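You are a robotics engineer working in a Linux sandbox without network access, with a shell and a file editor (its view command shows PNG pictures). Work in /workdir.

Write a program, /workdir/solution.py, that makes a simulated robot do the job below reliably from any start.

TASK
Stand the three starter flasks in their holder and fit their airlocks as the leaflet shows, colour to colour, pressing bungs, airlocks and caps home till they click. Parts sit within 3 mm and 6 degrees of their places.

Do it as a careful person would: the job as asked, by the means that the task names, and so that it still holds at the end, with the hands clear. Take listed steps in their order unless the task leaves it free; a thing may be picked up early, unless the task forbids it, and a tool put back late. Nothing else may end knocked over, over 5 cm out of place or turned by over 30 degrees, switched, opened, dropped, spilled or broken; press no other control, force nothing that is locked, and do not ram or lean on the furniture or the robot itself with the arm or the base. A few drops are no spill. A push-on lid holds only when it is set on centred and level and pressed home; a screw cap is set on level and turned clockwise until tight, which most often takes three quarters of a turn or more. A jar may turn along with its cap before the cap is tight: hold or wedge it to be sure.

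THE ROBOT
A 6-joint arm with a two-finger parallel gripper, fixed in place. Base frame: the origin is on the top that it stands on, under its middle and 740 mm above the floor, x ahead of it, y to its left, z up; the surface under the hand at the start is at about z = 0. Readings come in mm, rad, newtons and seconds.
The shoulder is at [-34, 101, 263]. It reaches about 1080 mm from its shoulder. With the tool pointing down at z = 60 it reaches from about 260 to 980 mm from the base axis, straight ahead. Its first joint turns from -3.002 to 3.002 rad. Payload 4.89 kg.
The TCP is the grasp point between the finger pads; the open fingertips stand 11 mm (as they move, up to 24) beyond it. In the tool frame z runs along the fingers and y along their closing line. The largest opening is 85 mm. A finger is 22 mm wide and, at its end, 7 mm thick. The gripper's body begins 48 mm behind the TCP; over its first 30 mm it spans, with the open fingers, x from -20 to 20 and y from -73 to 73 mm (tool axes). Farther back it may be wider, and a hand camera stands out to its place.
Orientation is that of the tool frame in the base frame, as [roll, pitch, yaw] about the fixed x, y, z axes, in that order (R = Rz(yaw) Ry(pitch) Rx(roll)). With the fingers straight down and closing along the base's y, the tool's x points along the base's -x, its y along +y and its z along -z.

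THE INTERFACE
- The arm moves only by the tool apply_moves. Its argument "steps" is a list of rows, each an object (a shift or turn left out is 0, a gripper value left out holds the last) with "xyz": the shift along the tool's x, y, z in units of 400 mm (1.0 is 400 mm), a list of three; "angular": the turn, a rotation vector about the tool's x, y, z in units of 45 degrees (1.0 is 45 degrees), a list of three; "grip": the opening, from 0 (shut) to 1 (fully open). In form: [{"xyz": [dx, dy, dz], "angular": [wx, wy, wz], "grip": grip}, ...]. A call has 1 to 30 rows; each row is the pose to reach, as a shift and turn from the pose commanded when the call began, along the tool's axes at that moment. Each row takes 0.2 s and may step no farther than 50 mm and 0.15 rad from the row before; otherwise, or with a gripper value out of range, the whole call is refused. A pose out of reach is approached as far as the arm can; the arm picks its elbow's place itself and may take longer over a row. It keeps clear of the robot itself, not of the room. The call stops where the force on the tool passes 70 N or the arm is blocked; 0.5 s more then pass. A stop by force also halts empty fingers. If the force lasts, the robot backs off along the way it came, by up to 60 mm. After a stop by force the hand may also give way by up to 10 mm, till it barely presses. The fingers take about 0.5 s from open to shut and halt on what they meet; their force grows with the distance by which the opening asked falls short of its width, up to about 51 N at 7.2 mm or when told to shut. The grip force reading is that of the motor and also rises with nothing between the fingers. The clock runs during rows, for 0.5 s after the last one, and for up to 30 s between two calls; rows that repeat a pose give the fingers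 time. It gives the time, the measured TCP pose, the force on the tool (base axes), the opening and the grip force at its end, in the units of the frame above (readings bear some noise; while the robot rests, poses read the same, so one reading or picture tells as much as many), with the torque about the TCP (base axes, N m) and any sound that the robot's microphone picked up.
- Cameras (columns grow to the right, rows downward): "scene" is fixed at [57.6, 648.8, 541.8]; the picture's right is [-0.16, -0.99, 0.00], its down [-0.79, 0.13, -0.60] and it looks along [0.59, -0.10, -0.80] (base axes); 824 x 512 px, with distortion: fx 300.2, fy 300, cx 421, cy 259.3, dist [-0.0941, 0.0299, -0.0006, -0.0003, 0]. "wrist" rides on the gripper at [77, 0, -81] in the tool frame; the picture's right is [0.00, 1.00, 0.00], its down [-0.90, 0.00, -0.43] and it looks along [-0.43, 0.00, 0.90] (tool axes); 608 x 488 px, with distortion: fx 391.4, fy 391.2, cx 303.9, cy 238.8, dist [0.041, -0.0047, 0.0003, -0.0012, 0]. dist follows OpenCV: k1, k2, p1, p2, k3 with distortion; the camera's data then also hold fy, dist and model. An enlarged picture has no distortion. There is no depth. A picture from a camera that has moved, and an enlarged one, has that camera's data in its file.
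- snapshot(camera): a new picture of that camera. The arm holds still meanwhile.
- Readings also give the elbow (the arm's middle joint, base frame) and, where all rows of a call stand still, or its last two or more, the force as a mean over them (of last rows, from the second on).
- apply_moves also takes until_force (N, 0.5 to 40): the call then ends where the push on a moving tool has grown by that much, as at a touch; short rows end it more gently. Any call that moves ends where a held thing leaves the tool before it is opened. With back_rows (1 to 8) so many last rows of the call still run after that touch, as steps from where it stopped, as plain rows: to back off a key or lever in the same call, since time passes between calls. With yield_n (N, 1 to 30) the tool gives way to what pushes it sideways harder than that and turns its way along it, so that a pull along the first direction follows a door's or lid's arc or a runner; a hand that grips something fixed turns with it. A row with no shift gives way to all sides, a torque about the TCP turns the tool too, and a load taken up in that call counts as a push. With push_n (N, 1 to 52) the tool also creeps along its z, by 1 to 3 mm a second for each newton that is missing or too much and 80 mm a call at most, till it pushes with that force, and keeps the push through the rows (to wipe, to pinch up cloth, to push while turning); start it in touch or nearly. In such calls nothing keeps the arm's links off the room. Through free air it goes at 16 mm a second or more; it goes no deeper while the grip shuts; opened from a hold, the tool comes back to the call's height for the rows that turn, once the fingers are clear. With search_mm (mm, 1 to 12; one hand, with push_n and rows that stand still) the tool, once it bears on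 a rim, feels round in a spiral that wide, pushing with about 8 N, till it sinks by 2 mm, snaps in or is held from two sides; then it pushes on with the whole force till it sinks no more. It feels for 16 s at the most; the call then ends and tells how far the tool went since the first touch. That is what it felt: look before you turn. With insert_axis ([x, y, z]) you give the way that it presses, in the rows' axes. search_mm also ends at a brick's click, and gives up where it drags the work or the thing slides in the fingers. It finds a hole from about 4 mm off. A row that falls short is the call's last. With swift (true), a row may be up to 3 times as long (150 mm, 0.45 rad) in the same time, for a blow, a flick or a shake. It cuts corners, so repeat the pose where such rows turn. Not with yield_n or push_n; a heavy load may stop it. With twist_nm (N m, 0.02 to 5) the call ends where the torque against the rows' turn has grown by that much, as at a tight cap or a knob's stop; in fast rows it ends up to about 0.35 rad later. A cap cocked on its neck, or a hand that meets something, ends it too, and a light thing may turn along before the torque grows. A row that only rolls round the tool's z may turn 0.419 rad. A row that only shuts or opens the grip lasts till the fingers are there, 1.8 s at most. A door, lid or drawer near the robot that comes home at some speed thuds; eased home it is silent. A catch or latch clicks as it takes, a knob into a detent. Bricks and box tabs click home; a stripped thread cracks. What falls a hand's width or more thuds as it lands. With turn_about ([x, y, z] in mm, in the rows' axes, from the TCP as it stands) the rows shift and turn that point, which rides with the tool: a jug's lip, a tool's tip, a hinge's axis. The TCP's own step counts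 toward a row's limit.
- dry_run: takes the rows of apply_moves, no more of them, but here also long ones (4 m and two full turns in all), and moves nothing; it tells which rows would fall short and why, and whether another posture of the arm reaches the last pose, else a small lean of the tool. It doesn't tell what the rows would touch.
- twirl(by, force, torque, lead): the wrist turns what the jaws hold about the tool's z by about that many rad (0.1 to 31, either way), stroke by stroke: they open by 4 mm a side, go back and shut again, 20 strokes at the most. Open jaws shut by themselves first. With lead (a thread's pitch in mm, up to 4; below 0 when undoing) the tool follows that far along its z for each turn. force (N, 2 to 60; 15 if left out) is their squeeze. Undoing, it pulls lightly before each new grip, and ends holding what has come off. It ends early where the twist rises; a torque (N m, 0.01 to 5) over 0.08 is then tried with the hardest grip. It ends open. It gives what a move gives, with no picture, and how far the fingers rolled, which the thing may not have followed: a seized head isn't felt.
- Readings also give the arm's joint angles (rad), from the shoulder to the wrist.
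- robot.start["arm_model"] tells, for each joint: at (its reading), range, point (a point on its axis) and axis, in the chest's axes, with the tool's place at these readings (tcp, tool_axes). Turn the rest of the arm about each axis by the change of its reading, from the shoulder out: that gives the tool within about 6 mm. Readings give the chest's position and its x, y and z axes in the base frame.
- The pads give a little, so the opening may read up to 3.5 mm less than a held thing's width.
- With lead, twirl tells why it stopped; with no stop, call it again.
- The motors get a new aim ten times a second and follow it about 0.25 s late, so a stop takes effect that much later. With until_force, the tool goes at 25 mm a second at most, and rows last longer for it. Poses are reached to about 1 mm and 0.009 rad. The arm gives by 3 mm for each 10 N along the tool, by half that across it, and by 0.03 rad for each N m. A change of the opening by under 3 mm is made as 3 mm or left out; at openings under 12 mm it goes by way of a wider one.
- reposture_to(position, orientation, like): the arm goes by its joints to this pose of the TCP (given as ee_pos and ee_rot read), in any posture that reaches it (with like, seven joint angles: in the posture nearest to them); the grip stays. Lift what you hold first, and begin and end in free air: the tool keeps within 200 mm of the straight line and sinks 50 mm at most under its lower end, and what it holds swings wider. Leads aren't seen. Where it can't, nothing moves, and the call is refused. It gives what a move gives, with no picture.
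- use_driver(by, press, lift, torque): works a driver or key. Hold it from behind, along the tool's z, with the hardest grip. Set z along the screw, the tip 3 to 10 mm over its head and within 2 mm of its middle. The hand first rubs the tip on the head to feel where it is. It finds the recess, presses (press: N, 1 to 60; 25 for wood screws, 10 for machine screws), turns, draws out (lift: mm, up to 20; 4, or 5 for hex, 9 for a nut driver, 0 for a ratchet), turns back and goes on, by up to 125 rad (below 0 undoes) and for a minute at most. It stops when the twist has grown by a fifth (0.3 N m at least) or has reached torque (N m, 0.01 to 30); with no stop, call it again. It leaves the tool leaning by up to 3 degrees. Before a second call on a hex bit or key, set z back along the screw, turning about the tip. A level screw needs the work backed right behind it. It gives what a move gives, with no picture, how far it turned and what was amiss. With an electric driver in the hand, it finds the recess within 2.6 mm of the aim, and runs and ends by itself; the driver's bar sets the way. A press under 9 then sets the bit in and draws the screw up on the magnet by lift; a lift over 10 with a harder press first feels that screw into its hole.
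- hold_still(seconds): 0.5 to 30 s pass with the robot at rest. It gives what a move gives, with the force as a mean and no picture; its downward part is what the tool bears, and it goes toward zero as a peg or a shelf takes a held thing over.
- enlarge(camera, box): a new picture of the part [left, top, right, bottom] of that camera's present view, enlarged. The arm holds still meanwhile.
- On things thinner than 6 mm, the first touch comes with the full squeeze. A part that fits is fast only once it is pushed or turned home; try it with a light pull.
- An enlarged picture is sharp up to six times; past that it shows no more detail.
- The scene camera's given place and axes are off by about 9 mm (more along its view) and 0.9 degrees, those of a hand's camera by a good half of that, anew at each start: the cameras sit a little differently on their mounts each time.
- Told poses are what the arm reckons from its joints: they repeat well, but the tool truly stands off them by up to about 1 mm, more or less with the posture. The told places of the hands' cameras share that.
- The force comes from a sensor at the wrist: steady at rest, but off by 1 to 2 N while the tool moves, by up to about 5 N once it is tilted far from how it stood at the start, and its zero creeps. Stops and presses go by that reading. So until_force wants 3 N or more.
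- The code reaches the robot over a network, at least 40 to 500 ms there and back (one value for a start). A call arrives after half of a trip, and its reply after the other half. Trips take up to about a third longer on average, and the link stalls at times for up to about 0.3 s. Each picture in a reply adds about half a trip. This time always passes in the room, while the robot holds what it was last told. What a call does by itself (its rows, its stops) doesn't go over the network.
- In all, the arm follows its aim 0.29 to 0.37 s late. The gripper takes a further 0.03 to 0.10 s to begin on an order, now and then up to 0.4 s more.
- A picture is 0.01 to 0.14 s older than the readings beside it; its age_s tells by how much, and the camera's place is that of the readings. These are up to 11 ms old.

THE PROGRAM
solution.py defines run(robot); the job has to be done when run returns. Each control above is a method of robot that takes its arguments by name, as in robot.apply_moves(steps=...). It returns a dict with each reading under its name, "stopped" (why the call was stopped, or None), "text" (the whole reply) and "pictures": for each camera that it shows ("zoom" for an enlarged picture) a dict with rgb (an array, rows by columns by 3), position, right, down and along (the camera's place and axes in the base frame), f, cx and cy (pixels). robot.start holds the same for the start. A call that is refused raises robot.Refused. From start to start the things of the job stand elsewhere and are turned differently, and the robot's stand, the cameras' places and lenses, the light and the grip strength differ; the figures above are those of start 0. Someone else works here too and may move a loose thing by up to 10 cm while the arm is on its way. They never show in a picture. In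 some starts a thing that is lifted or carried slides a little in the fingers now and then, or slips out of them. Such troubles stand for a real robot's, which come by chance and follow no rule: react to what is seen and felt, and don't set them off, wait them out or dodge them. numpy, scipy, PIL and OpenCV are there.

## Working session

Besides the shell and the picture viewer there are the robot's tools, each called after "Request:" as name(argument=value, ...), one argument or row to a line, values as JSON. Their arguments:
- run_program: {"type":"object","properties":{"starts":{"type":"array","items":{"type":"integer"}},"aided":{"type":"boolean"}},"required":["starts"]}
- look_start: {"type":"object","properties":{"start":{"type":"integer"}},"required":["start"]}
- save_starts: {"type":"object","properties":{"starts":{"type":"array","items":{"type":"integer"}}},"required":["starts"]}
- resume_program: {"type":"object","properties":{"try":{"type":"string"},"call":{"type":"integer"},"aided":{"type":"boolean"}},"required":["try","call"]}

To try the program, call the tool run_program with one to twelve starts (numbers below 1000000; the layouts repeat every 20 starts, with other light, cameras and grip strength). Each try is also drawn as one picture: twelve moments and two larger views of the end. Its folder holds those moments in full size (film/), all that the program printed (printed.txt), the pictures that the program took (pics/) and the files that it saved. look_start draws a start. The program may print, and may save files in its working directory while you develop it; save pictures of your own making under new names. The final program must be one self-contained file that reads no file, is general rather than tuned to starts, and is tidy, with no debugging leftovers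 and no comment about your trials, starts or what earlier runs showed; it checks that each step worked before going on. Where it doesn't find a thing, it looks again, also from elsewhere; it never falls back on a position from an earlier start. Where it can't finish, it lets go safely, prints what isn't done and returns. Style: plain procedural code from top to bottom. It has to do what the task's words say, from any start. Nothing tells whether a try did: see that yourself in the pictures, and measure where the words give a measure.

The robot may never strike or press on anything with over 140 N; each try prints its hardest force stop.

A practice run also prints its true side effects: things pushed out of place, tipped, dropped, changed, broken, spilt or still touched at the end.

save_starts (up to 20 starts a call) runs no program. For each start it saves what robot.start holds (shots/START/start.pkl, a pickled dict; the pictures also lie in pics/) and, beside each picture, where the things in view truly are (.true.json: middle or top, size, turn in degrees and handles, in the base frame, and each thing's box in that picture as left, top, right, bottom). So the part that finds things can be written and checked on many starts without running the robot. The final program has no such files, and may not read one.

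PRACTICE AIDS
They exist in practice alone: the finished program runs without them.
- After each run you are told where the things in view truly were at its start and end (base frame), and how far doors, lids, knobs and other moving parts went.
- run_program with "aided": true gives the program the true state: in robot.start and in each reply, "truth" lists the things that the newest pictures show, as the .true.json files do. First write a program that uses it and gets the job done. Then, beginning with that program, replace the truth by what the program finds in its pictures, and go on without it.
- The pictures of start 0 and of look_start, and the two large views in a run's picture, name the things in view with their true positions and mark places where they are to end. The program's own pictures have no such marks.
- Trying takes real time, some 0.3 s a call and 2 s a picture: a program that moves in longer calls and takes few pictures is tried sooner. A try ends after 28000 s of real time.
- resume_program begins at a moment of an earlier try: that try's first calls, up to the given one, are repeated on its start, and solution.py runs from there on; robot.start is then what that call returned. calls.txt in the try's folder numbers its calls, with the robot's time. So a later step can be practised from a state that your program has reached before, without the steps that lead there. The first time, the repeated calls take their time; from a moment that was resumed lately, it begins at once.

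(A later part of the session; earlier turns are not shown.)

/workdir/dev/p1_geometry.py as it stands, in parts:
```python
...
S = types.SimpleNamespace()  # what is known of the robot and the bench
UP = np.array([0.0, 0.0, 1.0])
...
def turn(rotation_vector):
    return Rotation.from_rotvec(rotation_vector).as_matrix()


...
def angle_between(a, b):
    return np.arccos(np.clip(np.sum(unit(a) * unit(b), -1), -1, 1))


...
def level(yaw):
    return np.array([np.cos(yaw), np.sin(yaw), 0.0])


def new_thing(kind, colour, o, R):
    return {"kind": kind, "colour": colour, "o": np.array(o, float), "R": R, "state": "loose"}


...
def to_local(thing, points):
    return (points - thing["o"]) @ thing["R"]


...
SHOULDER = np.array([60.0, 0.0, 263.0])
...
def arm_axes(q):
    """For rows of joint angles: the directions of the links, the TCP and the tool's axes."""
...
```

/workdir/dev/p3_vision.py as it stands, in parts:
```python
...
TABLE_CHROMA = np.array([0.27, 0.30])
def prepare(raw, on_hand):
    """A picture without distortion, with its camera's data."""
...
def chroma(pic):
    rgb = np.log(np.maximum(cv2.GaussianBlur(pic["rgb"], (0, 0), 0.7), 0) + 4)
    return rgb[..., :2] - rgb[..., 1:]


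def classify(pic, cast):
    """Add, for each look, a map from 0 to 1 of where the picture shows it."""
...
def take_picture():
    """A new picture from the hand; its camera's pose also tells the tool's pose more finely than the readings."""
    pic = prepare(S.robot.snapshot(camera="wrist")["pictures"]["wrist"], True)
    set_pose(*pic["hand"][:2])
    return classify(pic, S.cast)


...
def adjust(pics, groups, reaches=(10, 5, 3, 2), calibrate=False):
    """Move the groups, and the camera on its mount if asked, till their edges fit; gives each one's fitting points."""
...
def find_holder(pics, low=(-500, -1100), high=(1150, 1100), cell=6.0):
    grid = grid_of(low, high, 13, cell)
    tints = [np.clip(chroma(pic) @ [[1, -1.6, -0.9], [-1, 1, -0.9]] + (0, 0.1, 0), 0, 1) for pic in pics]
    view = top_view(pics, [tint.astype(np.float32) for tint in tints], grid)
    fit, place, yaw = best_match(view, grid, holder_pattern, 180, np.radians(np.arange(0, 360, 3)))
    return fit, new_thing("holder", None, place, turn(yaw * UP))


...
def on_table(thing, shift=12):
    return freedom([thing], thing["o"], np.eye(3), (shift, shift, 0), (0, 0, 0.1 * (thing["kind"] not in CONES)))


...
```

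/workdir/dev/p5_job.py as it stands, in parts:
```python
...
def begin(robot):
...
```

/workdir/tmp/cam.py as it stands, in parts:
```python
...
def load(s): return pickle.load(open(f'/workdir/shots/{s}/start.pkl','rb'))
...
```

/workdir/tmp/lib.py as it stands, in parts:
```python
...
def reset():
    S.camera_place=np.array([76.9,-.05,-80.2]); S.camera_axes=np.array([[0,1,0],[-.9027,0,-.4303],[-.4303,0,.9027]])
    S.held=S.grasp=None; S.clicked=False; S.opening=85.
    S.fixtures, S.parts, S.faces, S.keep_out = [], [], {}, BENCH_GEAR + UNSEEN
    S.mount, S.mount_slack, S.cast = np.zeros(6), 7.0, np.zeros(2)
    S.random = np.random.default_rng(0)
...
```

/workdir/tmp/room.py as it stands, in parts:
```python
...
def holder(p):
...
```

View /workdir/tmp/a.png

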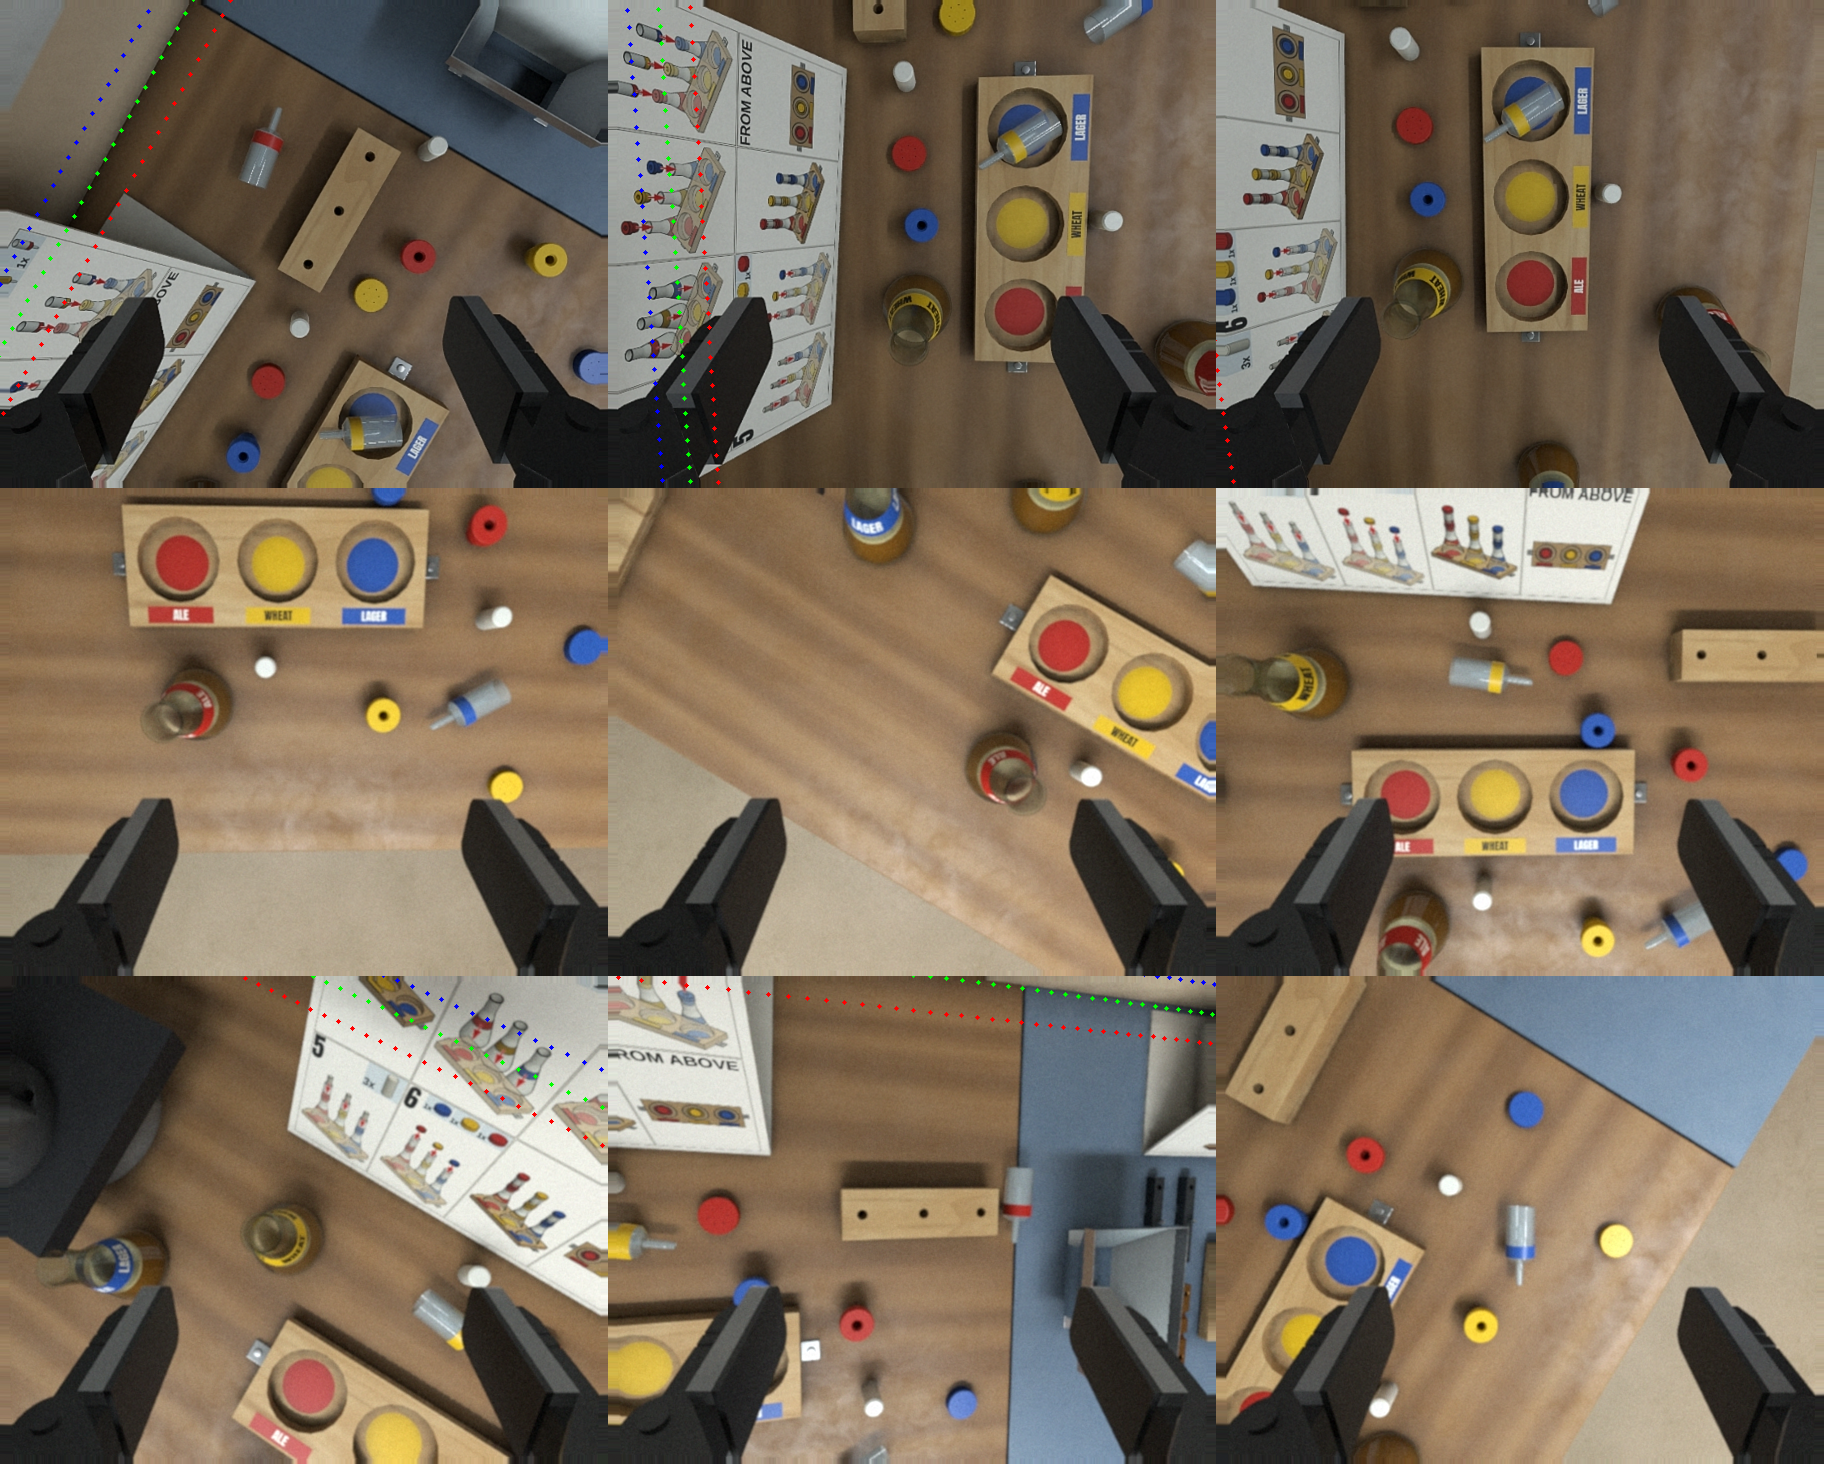

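```bash
cd /workdir; grep -B3 -A3 "blocked" runs/043_start28/full.txt runs/043_start33/full.txt | cut -c1-230; cat > solution.py <<'E'
def run(robot):
    s=robot.start
    print(s['text'][:1200])
    print({k:v for k,v in s.items() if k not in ('text','pictures','truth')})
E
```

```text
runs/043_start28/full.txt-    4 t12.0 n4  p [384.2 288.8 380.3] off [ 0.6 -0.5 -0.1] F [ 1.  -0.2 -0.7] T [0.06, 0.18, -0.01] w 85.2  
runs/043_start28/full.txt-    6 t14.3 n5  p [400.5 503.7 374.7] off [0.8 0.4 0.2] F [ 0.6 -0.4 -0.4] T [0.14, 0.11, -0.02] w 85.2  
runs/043_start28/full.txt-    8 t16.7 n6  p [169.2 532.5 373.5] off [ 0.1 -0.2 -0.6] F [ 1.6 -0.3 -0.7] T [0.11, 0.28, 0.01] w 85.2  
runs/043_start28/full.txt:    10 t19.6 n8  p [ 78.2 371.3 373.2] off [0. 0. 0.] F [0.8 0.5 0.3] T [-0.04, 0.1, 0.0] w 85.2  stopped in row 8: the arm was blocked; the commanded pose is
runs/043_start28/full.txt-    11 t22.1 n8  p [ 66.3 725.2 361.2] off [-0.1 -0.3 -0.3] F [ 1.5 -0.7 -0.6] T [0.2, 0.25, 0.01] w 85.2  
runs/043_start28/full.txt-    13 t25.8 n8  p [352.  770.6 374.5] off [-1.7 -0.2  0. ] F [ 0.3 -0.4 -0.5] T [0.13, 0.08, 0.01] w 85.2  
runs/043_start28/full.txt-    15 t29.1 n6  p [260.9 600.2 232.5] off [-0.4 -0.4 -0.6] F [ 0.6  0.4 -0.1] T [-0.06, 0.1, -0.01] w 85.2  
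--
runs/043_start33/full.txt-    1 t3.3 n1  p [351.2 163.  359.9] off [ 0.2  0.  -0.1] F [0.5 0.1 0.1] T [0.02, 0.07, -0.01] w 85.2  
runs/043_start33/full.txt:    2 t5.3 n15  p [446.9  66.6 401.3] off [0. 0. 0.] F [ 0.4  0.7 -0.3] T [-0.11, 0.07, -0.01] w 85.2  stopped in row 5: the arm was blocked; the commanded pose is
```

Request:
resume_program(
  try="043_start35",
  call=6,
)

```text
start 35: the program ran to its end; ended at 16 s after 0 calls; force stops 0; side effects: pressed on wally- with the arm or base; picture: runs/044_start35/film.png
truly, at the start (base frame, mm): red taped flask middle [447.0, 385.0, 70.0], turned -64.0 degrees; white airlock bell middle [138.0, 962.0, 21.0], turned 99.0 degrees; yellow taped flask middle [118.0, 437.0, 70.0], turned 105.0 degrees; white airlock bell middle [333.0, 545.0, 21.0], turned -144.0 degrees; blue taped flask middle [267.0, 169.0, 70.0], turned 116.0 degrees; white airlock bell middle [105.0, 707.0, 21.0], turned -54.0 degrees; red bung middle [185.0, 845.0, 16.0], turned -90.0 degrees; red banded airlock middle [-33.0, 869.0, 17.0], turned -174.0 degrees; red dust cap middle [109.0, 623.0, 6.0], turned -146.0 degrees; yellow bung middle [318.0, 917.0, 16.0], turned 63.0 degrees; yellow banded airlock middle [231.0, 630.0, 25.0], turned 110.0 degrees; yellow dust cap middle [164.0, 778.0, 6.0], turned -161.0 degrees; blue bung middle [124.0, 539.0, 16.0], turned 143.0 degrees; blue banded airlock middle [352.0, 779.0, 17.0], turned 113.0 degrees; blue dust cap middle [446.0, 836.0, 6.0], turned -22.0 degrees; airlock leaflet middle [-76.0, 520.0, 133.0], turned 86.0 degrees
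truly, at the end (base frame, mm): red taped flask middle [447.0, 385.0, 70.0], turned -64.0 degrees; white airlock bell middle [138.0, 962.0, 21.0], turned 99.0 degrees; yellow taped flask middle [118.0, 437.0, 70.0], turned 105.0 degrees; white airlock bell middle [333.0, 545.0, 21.0], turned -144.0 degrees; blue taped flask middle [267.0, 169.0, 70.0], turned 116.0 degrees; white airlock bell middle [105.0, 707.0, 21.0], turned -54.0 degrees; red bung middle [185.0, 845.0, 16.0], turned -90.0 degrees; red banded airlock middle [-33.0, 869.0, 17.0], turned -174.0 degrees; red dust cap middle [109.0, 623.0, 6.0], turned -146.0 degrees; yellow bung middle [318.0, 917.0, 16.0], turned 63.0 degrees; yellow banded airlock middle [231.0, 630.0, 25.0], turned 110.0 degrees; yellow dust cap middle [164.0, 778.0, 6.0], turned -161.0 degrees; blue bung middle [124.0, 539.0, 16.0], turned 143.0 degrees; blue banded airlock middle [352.0, 779.0, 17.0], turned 113.0 degrees; blue dust cap middle [446.0, 836.0, 6.0], turned -22.0 degrees; airlock leaflet middle [-76.0, 520.0, 133.0], turned 86.0 degrees
time: 16.0
ee_pos: [118.0, 423.1, 354.2]
ee_rot: [-2.943, -0.054, 1.564]
wrist_force: [0.1, -0.2, 0.3]
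torque: [0.03, 0.03, 0.01]
grip_width: 85.3
grip_force: 0.1
joint angles: [0.998, -0.192, 0.0, 1.976, 1.723, 1.375, 2.566]
elbow: [9.9, -64.9, 680.0]
joints allow a turn about the tool's z of: [0.349, -5.585]
the upper arm leant on something, up to 177 N
chest position: [0.0, 0.0, 263.0]
chest axes: [[1.0, 0.0, -0.0013], [0.0, 1.0, 0.0005], [0.0013, -0.0005, 1.0]]
hardest press of base, trunk or arm so far: 176 N
stops so far: 1
stopped in row 3: the arm was blocked (upper arm on something outside); the commanded pose is now the measured one
{'stopped': 'stopped in row 3: the arm was blocked (upper arm on something outside); the commanded pose is now the measured one', 'time': 16.0, 'ee_pos': [118.0, 423.1, 354.2], 'ee_rot': [-2.943, -0.054, 1.564], 'wrist_force': [0.1, -0.2, 0.3], 'torque': [0.03, 0.03, 0.01], 'grip_width': 85.3, 'grip_force': 0.1, 'joint angles': [0.998, -0.192, 0.0, 1.976, 1.723, 1.375, 2.566], 'elbow': [9.9, -64.9, 680.0], "joints allow a turn about the tool's z of": [0.349, -5.585], 'the upper arm leant on something, up to 177 N': '', 'chest position': [0.0, 0.0, 263.0], 'chest axes': [[1.0, 0.0, -0.0013], [0.0, 1.0, 0.0005], [0.0013, -0.0005, 1.0]], 'hardest press of base, trunk or arm so far': '176 N', 'stops so far': 1, 'stopped in row 3': 'the arm was blocked (upper arm on something outside); the commanded pose is now the measured one', 'arm_model': {'at': [1.52402, -0.04398, 0.0, 2.10225, 2.05879, 1.57045, 1.52559], 'range': [[-2.96706, 2.96706], [-1.65806, 1.95477], [0.0, 0.0], [0.03491, 2.86234], [-1.15192, 4.76475], [-2.96706, 2.96706], [-3.05433, 3.05433]], 'point': [[60.0, 0.0, 0.0], [-77.8, 6.4, 0.0], [-77.8, 6.4, 0.0], [52.1, -18.3, 424.6], [68.3, 327.6, 241.0], [-58.5, 333.6, 241.0], [-53.9, 433.5, 141.1]], 'axis': [[0.0, 0.0, 1.0], [-0.9989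, 0.0467, 0.0], [0.0, 0.0, 0.0], [-0.9989, 0.0467, 0.0], [0.9989, -0.0467, 0.0], [-0.0467, -0.9989, -0.0006], [-0.0004, 0.0006, -1.0]], 'slides': [False, False, False, False, False, False, False], 'tcp': [-54.0, 433.6, -1.0], 'tool_axes': [[-1.0, 0.0015, 0.0004], [0.0015, 1.0, 0.0006], [-0.0004, 0.0006, -1.0]]}}
```

```bash
cd /workdir; cat > solution.py <<'E'
def run(robot):
    s=robot.start
    print(s['text'][:1200])
E
```

```text
(no output)
```

Request:
resume_program(
  try="043_start28",
  call=10,
)

```text
start 28: the program ran to its end; ended at 20 s after 0 calls; force stops 0; side effects: none; picture: runs/045_start28/film.png
truly, at the start (base frame, mm): red taped flask middle [379.0, 250.0, 70.0], turned 128.0 degrees; white airlock bell middle [457.0, 625.0, 21.0], turned -138.0 degrees; yellow taped flask middle [366.0, 503.0, 70.0], turned -70.0 degrees; white airlock bell middle [252.0, 796.0, 21.0], turned -71.0 degrees; blue taped flask middle [161.0, 291.0, 70.0], turned 110.0 degrees; white airlock bell middle [155.0, 526.0, 21.0], turned -86.0 degrees; red bung middle [138.0, 661.0, 16.0], turned 129.0 degrees; red banded airlock middle [-11.0, 883.0, 17.0], turned 166.0 degrees; red dust cap middle [60.0, 650.0, 6.0], turned 88.0 degrees; yellow bung middle [467.0, 899.0, 16.0], turned 46.0 degrees; yellow banded airlock middle [160.0, 779.0, 17.0], turned 161.0 degrees; yellow dust cap middle [411.0, 824.0, 6.0], turned -69.0 degrees; blue bung middle [82.0, 495.0, 16.0], turned -35.0 degrees; blue banded airlock middle [420.0, 728.0, 17.0], turned -93.0 degrees; blue dust cap middle [374.0, 642.0, 6.0], turned 82.0 degrees; long dip tube middle [305.0, -108.0, 128.0], turned 90.0 degrees
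truly, at the end (base frame, mm): red taped flask middle [379.0, 250.0, 70.0], turned 128.0 degrees; white airlock bell middle [457.0, 625.0, 21.0], turned -138.0 degrees; yellow taped flask middle [366.0, 503.0, 70.0], turned -70.0 degrees; white airlock bell middle [252.0, 796.0, 21.0], turned -71.0 degrees; blue taped flask middle [161.0, 291.0, 70.0], turned 110.0 degrees; white airlock bell middle [155.0, 526.0, 21.0], turned -86.0 degrees; red bung middle [138.0, 661.0, 16.0], turned 129.0 degrees; red banded airlock middle [-11.0, 883.0, 17.0], turned 166.0 degrees; red dust cap middle [60.0, 650.0, 6.0], turned 88.0 degrees; yellow bung middle [467.0, 899.0, 16.0], turned 46.0 degrees; yellow banded airlock middle [160.0, 779.0, 17.0], turned 161.0 degrees; yellow dust cap middle [411.0, 824.0, 6.0], turned -69.0 degrees; blue bung middle [82.0, 495.0, 16.0], turned -35.0 degrees; blue banded airlock middle [420.0, 728.0, 17.0], turned -93.0 degrees; blue dust cap middle [374.0, 642.0, 6.0], turned 82.0 degrees; airlock leaflet middle [-82.0, 572.0, 133.0], turned 89.0 degrees
time: 19.6
ee_pos: [78.2, 371.2, 373.1]
ee_rot: [-3.089, -0.361, -2.772]
wrist_force: [0.8, 0.5, 0.3]
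torque: [-0.04, 0.1, 0.0]
grip_width: 85.2
grip_force: 0.1
joint angles: [1.028, -0.192, 0.0, 1.888, 1.374, 1.396, 0.62]
elbow: [11.8, -66.0, 680.1]
joints allow a turn about the tool's z of: [2.443, -3.665]
the upper arm leant on something, up to 28 N
chest position: [0.1, -0.1, 262.9]
chest axes: [[1.0, 0.0, -0.0004], [0.0, 1.0, 0.0], [0.0004, 0.0, 1.0]]
stops so far: 1
stopped in row 8: the arm was blocked; the commanded pose is now the measured one
```

Request:
resume_program(
  try="043_start33",
  call=2,
)

```text
start 33: the program ran to its end; ended at 6 s after 0 calls; force stops 0; side effects: none; picture: runs/046_start33/film.png
truly, at the start (base frame, mm): red taped flask middle [454.0, -373.0, 70.0], turned 126.0 degrees; white airlock bell middle [853.0, -164.0, 21.0], turned 16.0 degrees; yellow taped flask middle [347.0, -58.0, 70.0], turned 53.0 degrees; white airlock bell middle [583.0, -59.0, 21.0], turned -167.0 degrees; blue taped flask middle [249.0, -245.0, 70.0], turned -23.0 degrees; white airlock bell middle [861.0, -274.0, 21.0], turned 100.0 degrees; red bung middle [680.0, -389.0, 16.0], turned 139.0 degrees; red banded airlock middle [658.0, -45.0, 17.0], turned -41.0 degrees; red dust cap middle [663.0, -299.0, 6.0], turned -72.0 degrees; yellow bung middle [824.0, -409.0, 16.0], turned 103.0 degrees; yellow banded airlock middle [691.0, -133.0, 17.0], turned 74.0 degrees; yellow dust cap middle [779.0, -340.0, 6.0], turned 35.0 degrees; blue bung middle [728.0, -211.0, 16.0], turned -170.0 degrees; blue banded airlock middle [806.0, -90.0, 17.0], turned 172.0 degrees; blue dust cap middle [841.0, 59.0, 6.0], turned -59.0 degrees; airlock leaflet middle [487.0, 129.0, 133.0], turned -4.0 degrees
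truly, at the end (base frame, mm): red taped flask middle [454.0, -373.0, 70.0], turned 126.0 degrees; white airlock bell middle [853.0, -164.0, 21.0], turned 16.0 degrees; yellow taped flask middle [347.0, -58.0, 70.0], turned 53.0 degrees; white airlock bell middle [583.0, -59.0, 21.0], turned -167.0 degrees; blue taped flask middle [249.0, -245.0, 70.0], turned -23.0 degrees; white airlock bell middle [861.0, -274.0, 21.0], turned 100.0 degrees; red bung middle [680.0, -389.0, 16.0], turned 139.0 degrees; red banded airlock middle [658.0, -45.0, 17.0], turned -41.0 degrees; red dust cap middle [663.0, -299.0, 6.0], turned -72.0 degrees; yellow bung middle [824.0, -409.0, 16.0], turned 103.0 degrees; yellow banded airlock middle [691.0, -133.0, 17.0], turned 74.0 degrees; yellow dust cap middle [779.0, -340.0, 6.0], turned 35.0 degrees; blue bung middle [728.0, -211.0, 16.0], turned -170.0 degrees; blue banded airlock middle [806.0, -90.0, 17.0], turned 172.0 degrees; blue dust cap middle [841.0, 59.0, 6.0], turned -59.0 degrees; airlock leaflet middle [487.0, 129.0, 133.0], turned -4.0 degrees
time: 5.3
ee_pos: [447.1, 66.6, 401.2]
ee_rot: [-2.979, -0.091, -3.053]
wrist_force: [0.4, 0.7, -0.3]
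torque: [-0.11, 0.07, -0.01]
grip_width: 85.2
grip_force: 0.0
joint angles: [-0.065, -0.222, 0.0, 1.874, 1.588, 1.745, -0.155]
elbow: [-33.1, 13.0, 677.8]
joints allow a turn about the tool's z of: [3.142, -2.793]
the upper arm leant on something, up to 47 N
chest position: [-0.1, -0.3, 263.0]
chest axes: [[1.0, 0.0, 0.0], [0.0, 1.0, 0.001], [0.0, -0.001, 1.0]]
hardest press of base, trunk or arm so far: 47 N
stops so far: 1
stopped in row 5: the arm was blocked; the commanded pose is now the measured one
```

```bash
cd /workdir; cat > tmp/t32.py <<'E'
exec(open('/workdir/tmp/lib.py').read())
import glob
H=pickle.load(open('tmp/holders.pkl','rb'))
for k in sorted(H):
    xy,yaw=H[k]; h=new_thing('holder',None,np.r_[xy[:2],0],turn((yaw if abs(yaw)<7 else np.radians(yaw))*UP))
    print(k,np.round(xy),np.round(yaw,2),'axis in holder',to_local(h,SHOULDER)[:2].round())
for run,q in (('043_start35',[0.998, -0.192, 1.976, 1.723, 1.375, 2.566]),('043_start28',[1.028, -0.192,1.888, 1.374, 1.396, 0.62]),(13,[-0.065, -0.222, 1.874, 1.588, 1.745, -0.155])):
    if run==13:
        xy,yaw=H[13]; h=new_thing('holder',None,np.r_[xy[:2],0],turn((yaw if abs(yaw)<7 else np.radians(yaw))*UP))
    else:
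        h=pickle.load(open(sorted(glob.glob(f'runs/{run}/log/c*.pkl'))[0],'rb'))['holder']
    links,_,_=arm_axes(np.array([q]))
    for ball in ((0,0,138,0),(425,0,138,0)):
        b=to_local(h,SHOULDER+np.array(ball)@links[0])
        print(run,h['o'],ball,b,'gap',440-b[1],'cos side',links[0,2]@h['R'][:,1],'cos upper',links[0,0]@h['R'][:,1])
E
python tmp/t32.py
```

```text
0 [188. 492.] 1.57 axis in holder [-492.  128.]
1 [ 757. -249.] 3.14 axis in holder [ 697. -249.]
2 [ 435. -147.] -0.02 axis in holder [-377.  140.]
3 [189. 492.] 1.57 axis in holder [-492.  129.]
4 [ 721. -199.] 3.04 axis in holder [ 678. -129.]
5 [143. 547.] 1.57 axis in holder [-547.   83.]
6 [148. 540.] 1.57 axis in holder [-540.   88.]
7 [141. 551.] 1.57 axis in holder [-551.   81.]
8 [240. 543.] 1.57 axis in holder [-543.  180.]
9 [ 845. -273.] 3.14 axis in holder [ 785. -273.]
10 [139. 544.] 1.56 axis in holder [-545.   74.]
11 [243. 533.] 1.57 axis in holder [-533.  183.]
12 [ 260. -348.] -1.57 axis in holder [-348. -200.]
13 [ 495. -189.] 0.0 axis in holder [-435.  189.]
14 [132. 539.] 1.58 axis in holder [-538.   77.]
15 [247. 541.] 1.57 axis in holder [-541.  187.]
16 [200. 533.] 1.57 axis in holder [-533.  140.]
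17 [140. 552.] 1.57 axis in holder [-552.   80.]
18 [152. 489.] 1.57 axis in holder [-489.   92.]
19 [188. 538.] 1.58 axis in holder [-536.  135.]
043_start35 [242.81 540.38  -0.  ] (0, 0, 138, 0) [-465.58  298.79  263.  ] gap 141.20856685272668 cos side 0.8403803515725304 cos upper 0.10342525664651207
043_start35 [242.81 540.38  -0.  ] (425, 0, 138, 0) [-533.73  342.75  680.19] gap 97.25283277795899 cos side 0.8403803515725304 cos upper 0.10342525664651207
043_start28 [241.95 539.64  -0.  ] (0, 0, 138, 0) [-468.46  299.95  263.  ] gap 140.04734039642744 cos side 0.8564412107835122 cos upper 0.09851109146855201
043_start28 [241.95 539.64  -0.  ] (425, 0, 138, 0) [-537.91  341.82  680.19] gap 98.18012652229277 cos side 0.8564412107835122 cos upper 0.09851109146855201
13 [ 494.67 -189.33    0.  ] (0, 0, 138, 0) [-425.7   327.04  263.  ] gap 112.95808904002706 cos side 0.9978882436713011 cos upper 0.014301687976036637
13 [ 494.67 -189.33    0.  ] (425, 0, 138, 0) [-519.08  333.12  677.57] gap 106.8798716502115 cos side 0.9978882436713011 cos upper 0.014301687976036637
```

View /workdir/runs/046_start33/film.png

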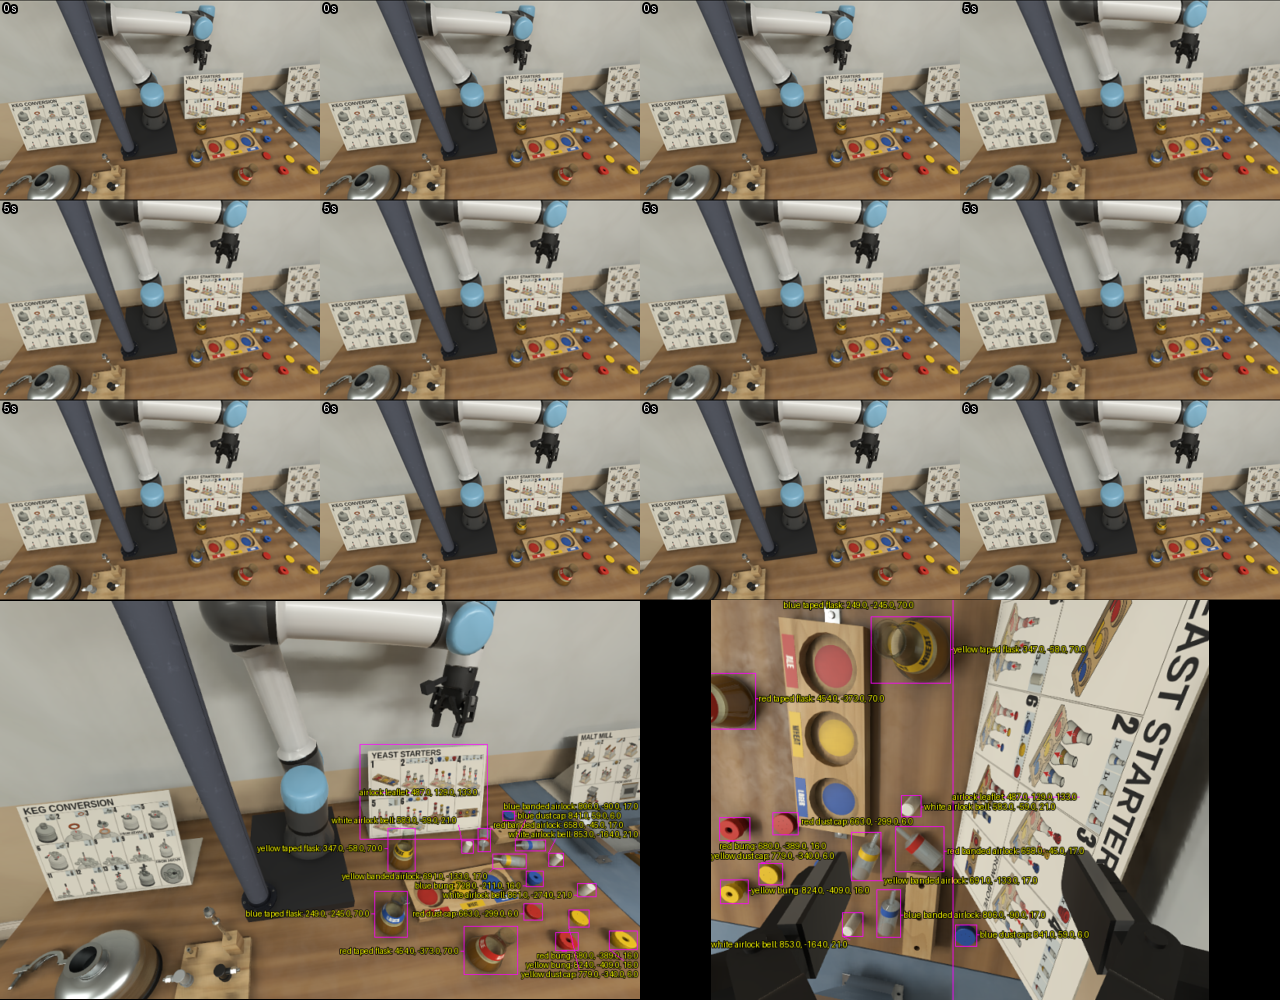

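```bash
cd /workdir; cat > tmp/x_h33.py <<'E'
def run(robot):
    begin(robot)
    pics=[take_picture()]
    S.holder=new_thing('holder',None,(495,-189,0),np.eye(3))
    fit,S.holder=find_holder(pics,cell=5.)
    print(fit,S.holder['o'])
    S.cast=np.median(chroma(pics[0]).reshape(-1,2),0)-TABLE_CHROMA
    classify(pics[0],S.cast)
    print(adjust(pics,[on_table(S.holder,20)],(14,10,6,3,2),calibrate=True),S.holder['o'],S.holder['R'][:,0],S.mount)
E
cat dev/p[1-5]*.py tmp/x_h33.py > solution.py
```

```text
(no output)
```

Request:
resume_program(
  try="043_start33",
  call=2,
)

```text
start 33: the program crashed; ended at 6 s after 0 calls; force stops 0; side effects: none; picture: runs/047_start33/film.png
truly, at the start (base frame, mm): red taped flask middle [454.0, -373.0, 70.0], turned 126.0 degrees; white airlock bell middle [853.0, -164.0, 21.0], turned 16.0 degrees; yellow taped flask middle [347.0, -58.0, 70.0], turned 53.0 degrees; white airlock bell middle [583.0, -59.0, 21.0], turned -167.0 degrees; blue taped flask middle [249.0, -245.0, 70.0], turned -23.0 degrees; white airlock bell middle [861.0, -274.0, 21.0], turned 100.0 degrees; red bung middle [680.0, -389.0, 16.0], turned 139.0 degrees; red banded airlock middle [658.0, -45.0, 17.0], turned -41.0 degrees; red dust cap middle [663.0, -299.0, 6.0], turned -72.0 degrees; yellow bung middle [824.0, -409.0, 16.0], turned 103.0 degrees; yellow banded airlock middle [691.0, -133.0, 17.0], turned 74.0 degrees; yellow dust cap middle [779.0, -340.0, 6.0], turned 35.0 degrees; blue bung middle [728.0, -211.0, 16.0], turned -170.0 degrees; blue banded airlock middle [806.0, -90.0, 17.0], turned 172.0 degrees; blue dust cap middle [841.0, 59.0, 6.0], turned -59.0 degrees; airlock leaflet middle [487.0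, 129.0, 133.0], turned -4.0 degrees
truly, at the end (base frame, mm): red taped flask middle [454.0, -373.0, 70.0], turned 126.0 degrees; white airlock bell middle [853.0, -164.0, 21.0], turned 16.0 degrees; yellow taped flask middle [347.0, -58.0, 70.0], turned 53.0 degrees; white airlock bell middle [583.0, -59.0, 21.0], turned -167.0 degrees; blue taped flask middle [249.0, -245.0, 70.0], turned -23.0 degrees; white airlock bell middle [861.0, -274.0, 21.0], turned 100.0 degrees; red bung middle [680.0, -389.0, 16.0], turned 139.0 degrees; red banded airlock middle [658.0, -45.0, 17.0], turned -41.0 degrees; red dust cap middle [663.0, -299.0, 6.0], turned -72.0 degrees; yellow bung middle [824.0, -409.0, 16.0], turned 103.0 degrees; yellow banded airlock middle [691.0, -133.0, 17.0], turned 74.0 degrees; yellow dust cap middle [779.0, -340.0, 6.0], turned 35.0 degrees; blue bung middle [728.0, -211.0, 16.0], turned -170.0 degrees; blue banded airlock middle [806.0, -90.0, 17.0], turned 172.0 degrees; blue dust cap middle [841.0, 59.0, 6.0], turned -59.0 degrees; airlock leaflet middle [487.0, 129.0, 133.0], turned -4.0 degrees
Traceback (most recent call last):
  File "solution.py", line 1609, in run
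    begin(robot)
    ~~~~~^^^^^^^
  File "solution.py", line 1531, in begin
    wrist = robot.start["pictures"]["wrist"]
            ~~~~~~~~~~~~~~~~~~~~~~~^^^^^^^^^
KeyError: 'wrist'
```

```bash
cd /workdir; sed -i 's/^    begin(robot)/    robot.start["pictures"]=robot.snapshot(camera="wrist")["pictures"]; begin(robot)/' tmp/x_h33.py; cat dev/p[1-5]*.py tmp/x_h33.py > solution.py
```

```text
(no output)
```

Request:
resume_program(
  try="043_start33",
  call=2,
)

```text
start 33: the program ran to its end; ended at 7 s after 2 calls; force stops 0; side effects: none; picture: runs/048_start33/film.png
truly, at the start (base frame, mm): red taped flask middle [454.0, -373.0, 70.0], turned 126.0 degrees; white airlock bell middle [853.0, -164.0, 21.0], turned 16.0 degrees; yellow taped flask middle [347.0, -58.0, 70.0], turned 53.0 degrees; white airlock bell middle [583.0, -59.0, 21.0], turned -167.0 degrees; blue taped flask middle [249.0, -245.0, 70.0], turned -23.0 degrees; white airlock bell middle [861.0, -274.0, 21.0], turned 100.0 degrees; red bung middle [680.0, -389.0, 16.0], turned 139.0 degrees; red banded airlock middle [658.0, -45.0, 17.0], turned -41.0 degrees; red dust cap middle [663.0, -299.0, 6.0], turned -72.0 degrees; yellow bung middle [824.0, -409.0, 16.0], turned 103.0 degrees; yellow banded airlock middle [691.0, -133.0, 17.0], turned 74.0 degrees; yellow dust cap middle [779.0, -340.0, 6.0], turned 35.0 degrees; blue bung middle [728.0, -211.0, 16.0], turned -170.0 degrees; blue banded airlock middle [806.0, -90.0, 17.0], turned 172.0 degrees; blue dust cap middle [841.0, 59.0, 6.0], turned -59.0 degrees; airlock leaflet middle [487.0, 129.0, 133.0], turned -4.0 degrees
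truly, at the end (base frame, mm): red taped flask middle [454.0, -373.0, 70.0], turned 126.0 degrees; white airlock bell middle [853.0, -164.0, 21.0], turned 16.0 degrees; yellow taped flask middle [347.0, -58.0, 70.0], turned 53.0 degrees; white airlock bell middle [583.0, -59.0, 21.0], turned -167.0 degrees; blue taped flask middle [249.0, -245.0, 70.0], turned -23.0 degrees; white airlock bell middle [861.0, -274.0, 21.0], turned 100.0 degrees; red bung middle [680.0, -389.0, 16.0], turned 139.0 degrees; red banded airlock middle [658.0, -45.0, 17.0], turned -41.0 degrees; red dust cap middle [663.0, -299.0, 6.0], turned -72.0 degrees; yellow bung middle [824.0, -409.0, 16.0], turned 103.0 degrees; yellow banded airlock middle [691.0, -133.0, 17.0], turned 74.0 degrees; yellow dust cap middle [779.0, -340.0, 6.0], turned 35.0 degrees; blue bung middle [728.0, -211.0, 16.0], turned -170.0 degrees; blue banded airlock middle [806.0, -90.0, 17.0], turned 172.0 degrees; blue dust cap middle [841.0, 59.0, 6.0], turned -59.0 degrees; airlock leaflet middle [487.0, 129.0, 133.0], turned -4.0 degrees
0.33480716 [ 500. -200.    0.]
[207] [ 4.95996971e+02 -1.90940205e+02  5.98193459e-13] [ 9.99995824e-01 -2.88986579e-03  1.97820181e-11] [-8.69698276e-01  1.74755001e+00 -1.31174078e+01  2.24932967e-03
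  1.94343544e-02  2.14808074e-03]
```

```bash
cd /workdir; cat runs/043_start38/full.txt | cut -c1-200; cat runs/043_start38/printed.txt; ls runs/043_start38/log runs/043_start38/pics
```

```text
    1 t3.2 n1  p [-194.9  334.6  432. ] off [-0.1 -0.1  0. ] F [ 0.1  0.1 -0.3] T [-0.03, 0.02, 0.0] w 85.1  
    3 t12.4 n20  p [-194.7  334.7  431.7] off [ 0.1  0.  -0.3] F [-0.5 -0.1  0.3] T [0.02, -0.07, 0.0] w 85.1  
    5 t19.1 n10  p [-194.6  334.6  432.1] off [ 0.2 -0.1  0.1] F [-0.6  0.  -0.3] T [0.01, -0.09, 0.01] w 85.1  
    7 t28.1 n20  p [-194.6  334.7  431.7] off [ 0.2  0.  -0.3] F [-0.4  0.3  0.1] T [-0.03, -0.05, 0.01] w 85.1  
Stopped: the holder was not found.
Not done: red flask, yellow flask, blue flask, red bung, yellow bung, blue bung, red airlock, yellow airlock, blue airlock, red bell, yellow bell, blue bell, red cap, yellow cap, blue cap
runs/043_start38/log:
p0002.pkl
p0004.pkl
p0006.pkl
p0008.pkl

runs/043_start38/pics:
000_scene.json
000_scene.png
000_wrist.json
000_wrist.png
002_wrist.json
002_wrist.png
005_wrist.json
005_wrist.png
008_wrist.json
008_wrist.png
011_wrist.json
011_wrist.png
```

View /workdir/runs/043_start38/film.png

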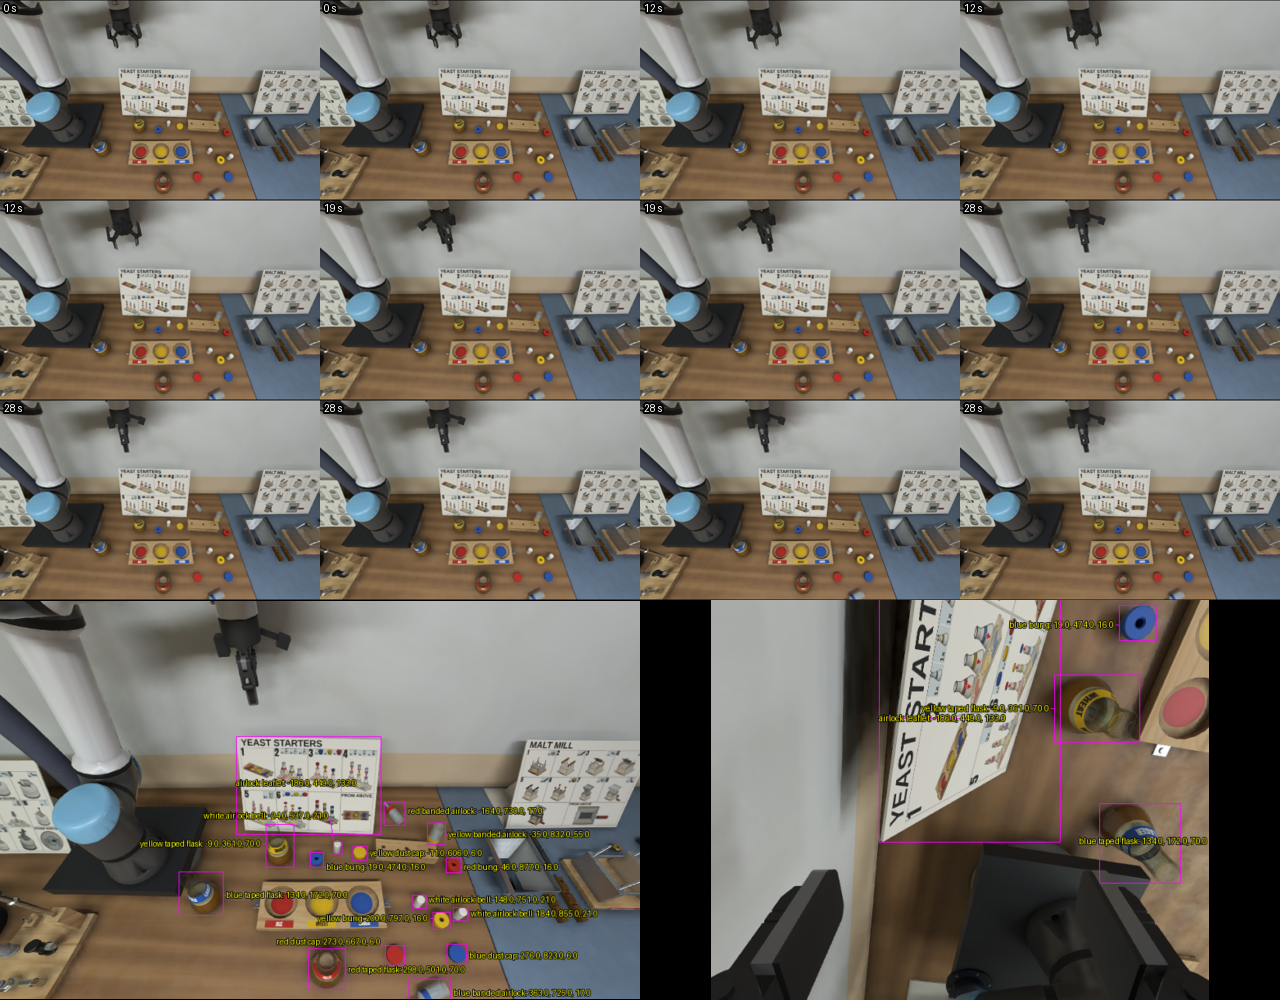

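```bash
cd /workdir; nproc; cat > tmp/t33.py <<'E'
exec(open('/workdir/tmp/lib.py').read())
from multiprocessing import Pool
H=pickle.load(open('tmp/holders.pkl','rb'))
def one(n):
    cv2.setNumThreads(1)
    reset(); st=pickle.load(open(f'shots/{n}/start.pkl','rb'))
    t=time.time()
    fit,h=find_holder([prepare(st['pictures']['scene'],False)])
    xy,yaw=H[n%20]; yaw=np.round(yaw/(np.pi/2))*np.pi/2
    return n,fit,np.linalg.norm(h['o'][:2]-xy[:2]),np.degrees(angle_between(h['R'][:,0],level(yaw))),time.time()-t
ns=sorted(int(d) for d in os.listdir('shots') if d.isdigit())
with Pool(4) as p: r=p.map(one,ns)
for l in range(20): print(l,' | '.join(f'{x[1]:.2f} d{x[2]:.0f} a{x[3]:.0f}' for x in r if x[0]%20==l))
print(np.mean([x[4] for x in r]))
E
python tmp/t33.py
```

```text
2
0 0.49 d15 a0 | 0.45 d8 a0 | 0.51 d16 a0
1 0.37 d14 a0 | 0.56 d6 a0 | 0.58 d11 a0
2 0.58 d13 a0 | 0.52 d15 a3 | 0.52 d12 a3
3 0.50 d6 a0 | 0.57 d7 a0 | 0.46 d4 a0
4 0.34 d86 a0 | 0.27 d55 a0 | 0.36 d75 a0
5 0.59 d7 a0 | 0.68 d15 a0 | 0.58 d19 a0
6 0.64 d17 a0 | 0.47 d2 a0 | 0.53 d15 a0
7 0.73 d5 a0 | 0.55 d5 a0 | 0.70 d14 a3
8 0.81 d4 a0 | 0.63 d15 a0 | 0.70 d8 a0
9 0.46 d37 a3 | 0.59 d15 a0 | 0.57 d15 a0
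10 0.70 d7 a0 | 0.60 d3 a0 | 0.72 d7 a0
11 0.70 d2 a0 | 0.55 d2 a0 | 0.61 d7 a0
12 0.77 d4 a0 | 0.70 d9 a0 | 0.56 d15 a0
13 0.63 d2 a3 | 0.59 d10 a0 | 0.55 d9 a0
14 0.56 d4 a0 | 0.50 d10 a0 | 0.51 d2 a0
15 0.54 d4 a0 | 0.56 d15 a0 | 0.45 d10 a0
16 0.61 d11 a0 | 0.68 d9 a0 | 0.64 d17 a0
17 0.59 d4 a0 | 0.58 d11 a0 | 0.76 d11 a0
18 0.72 d22 a0 | 0.68 d14 a0 | 0.72 d4 a0
19 0.59 d8 a0 | 0.56 d7 a0 | 0.16 d6 a0
3.6468748807907105
```

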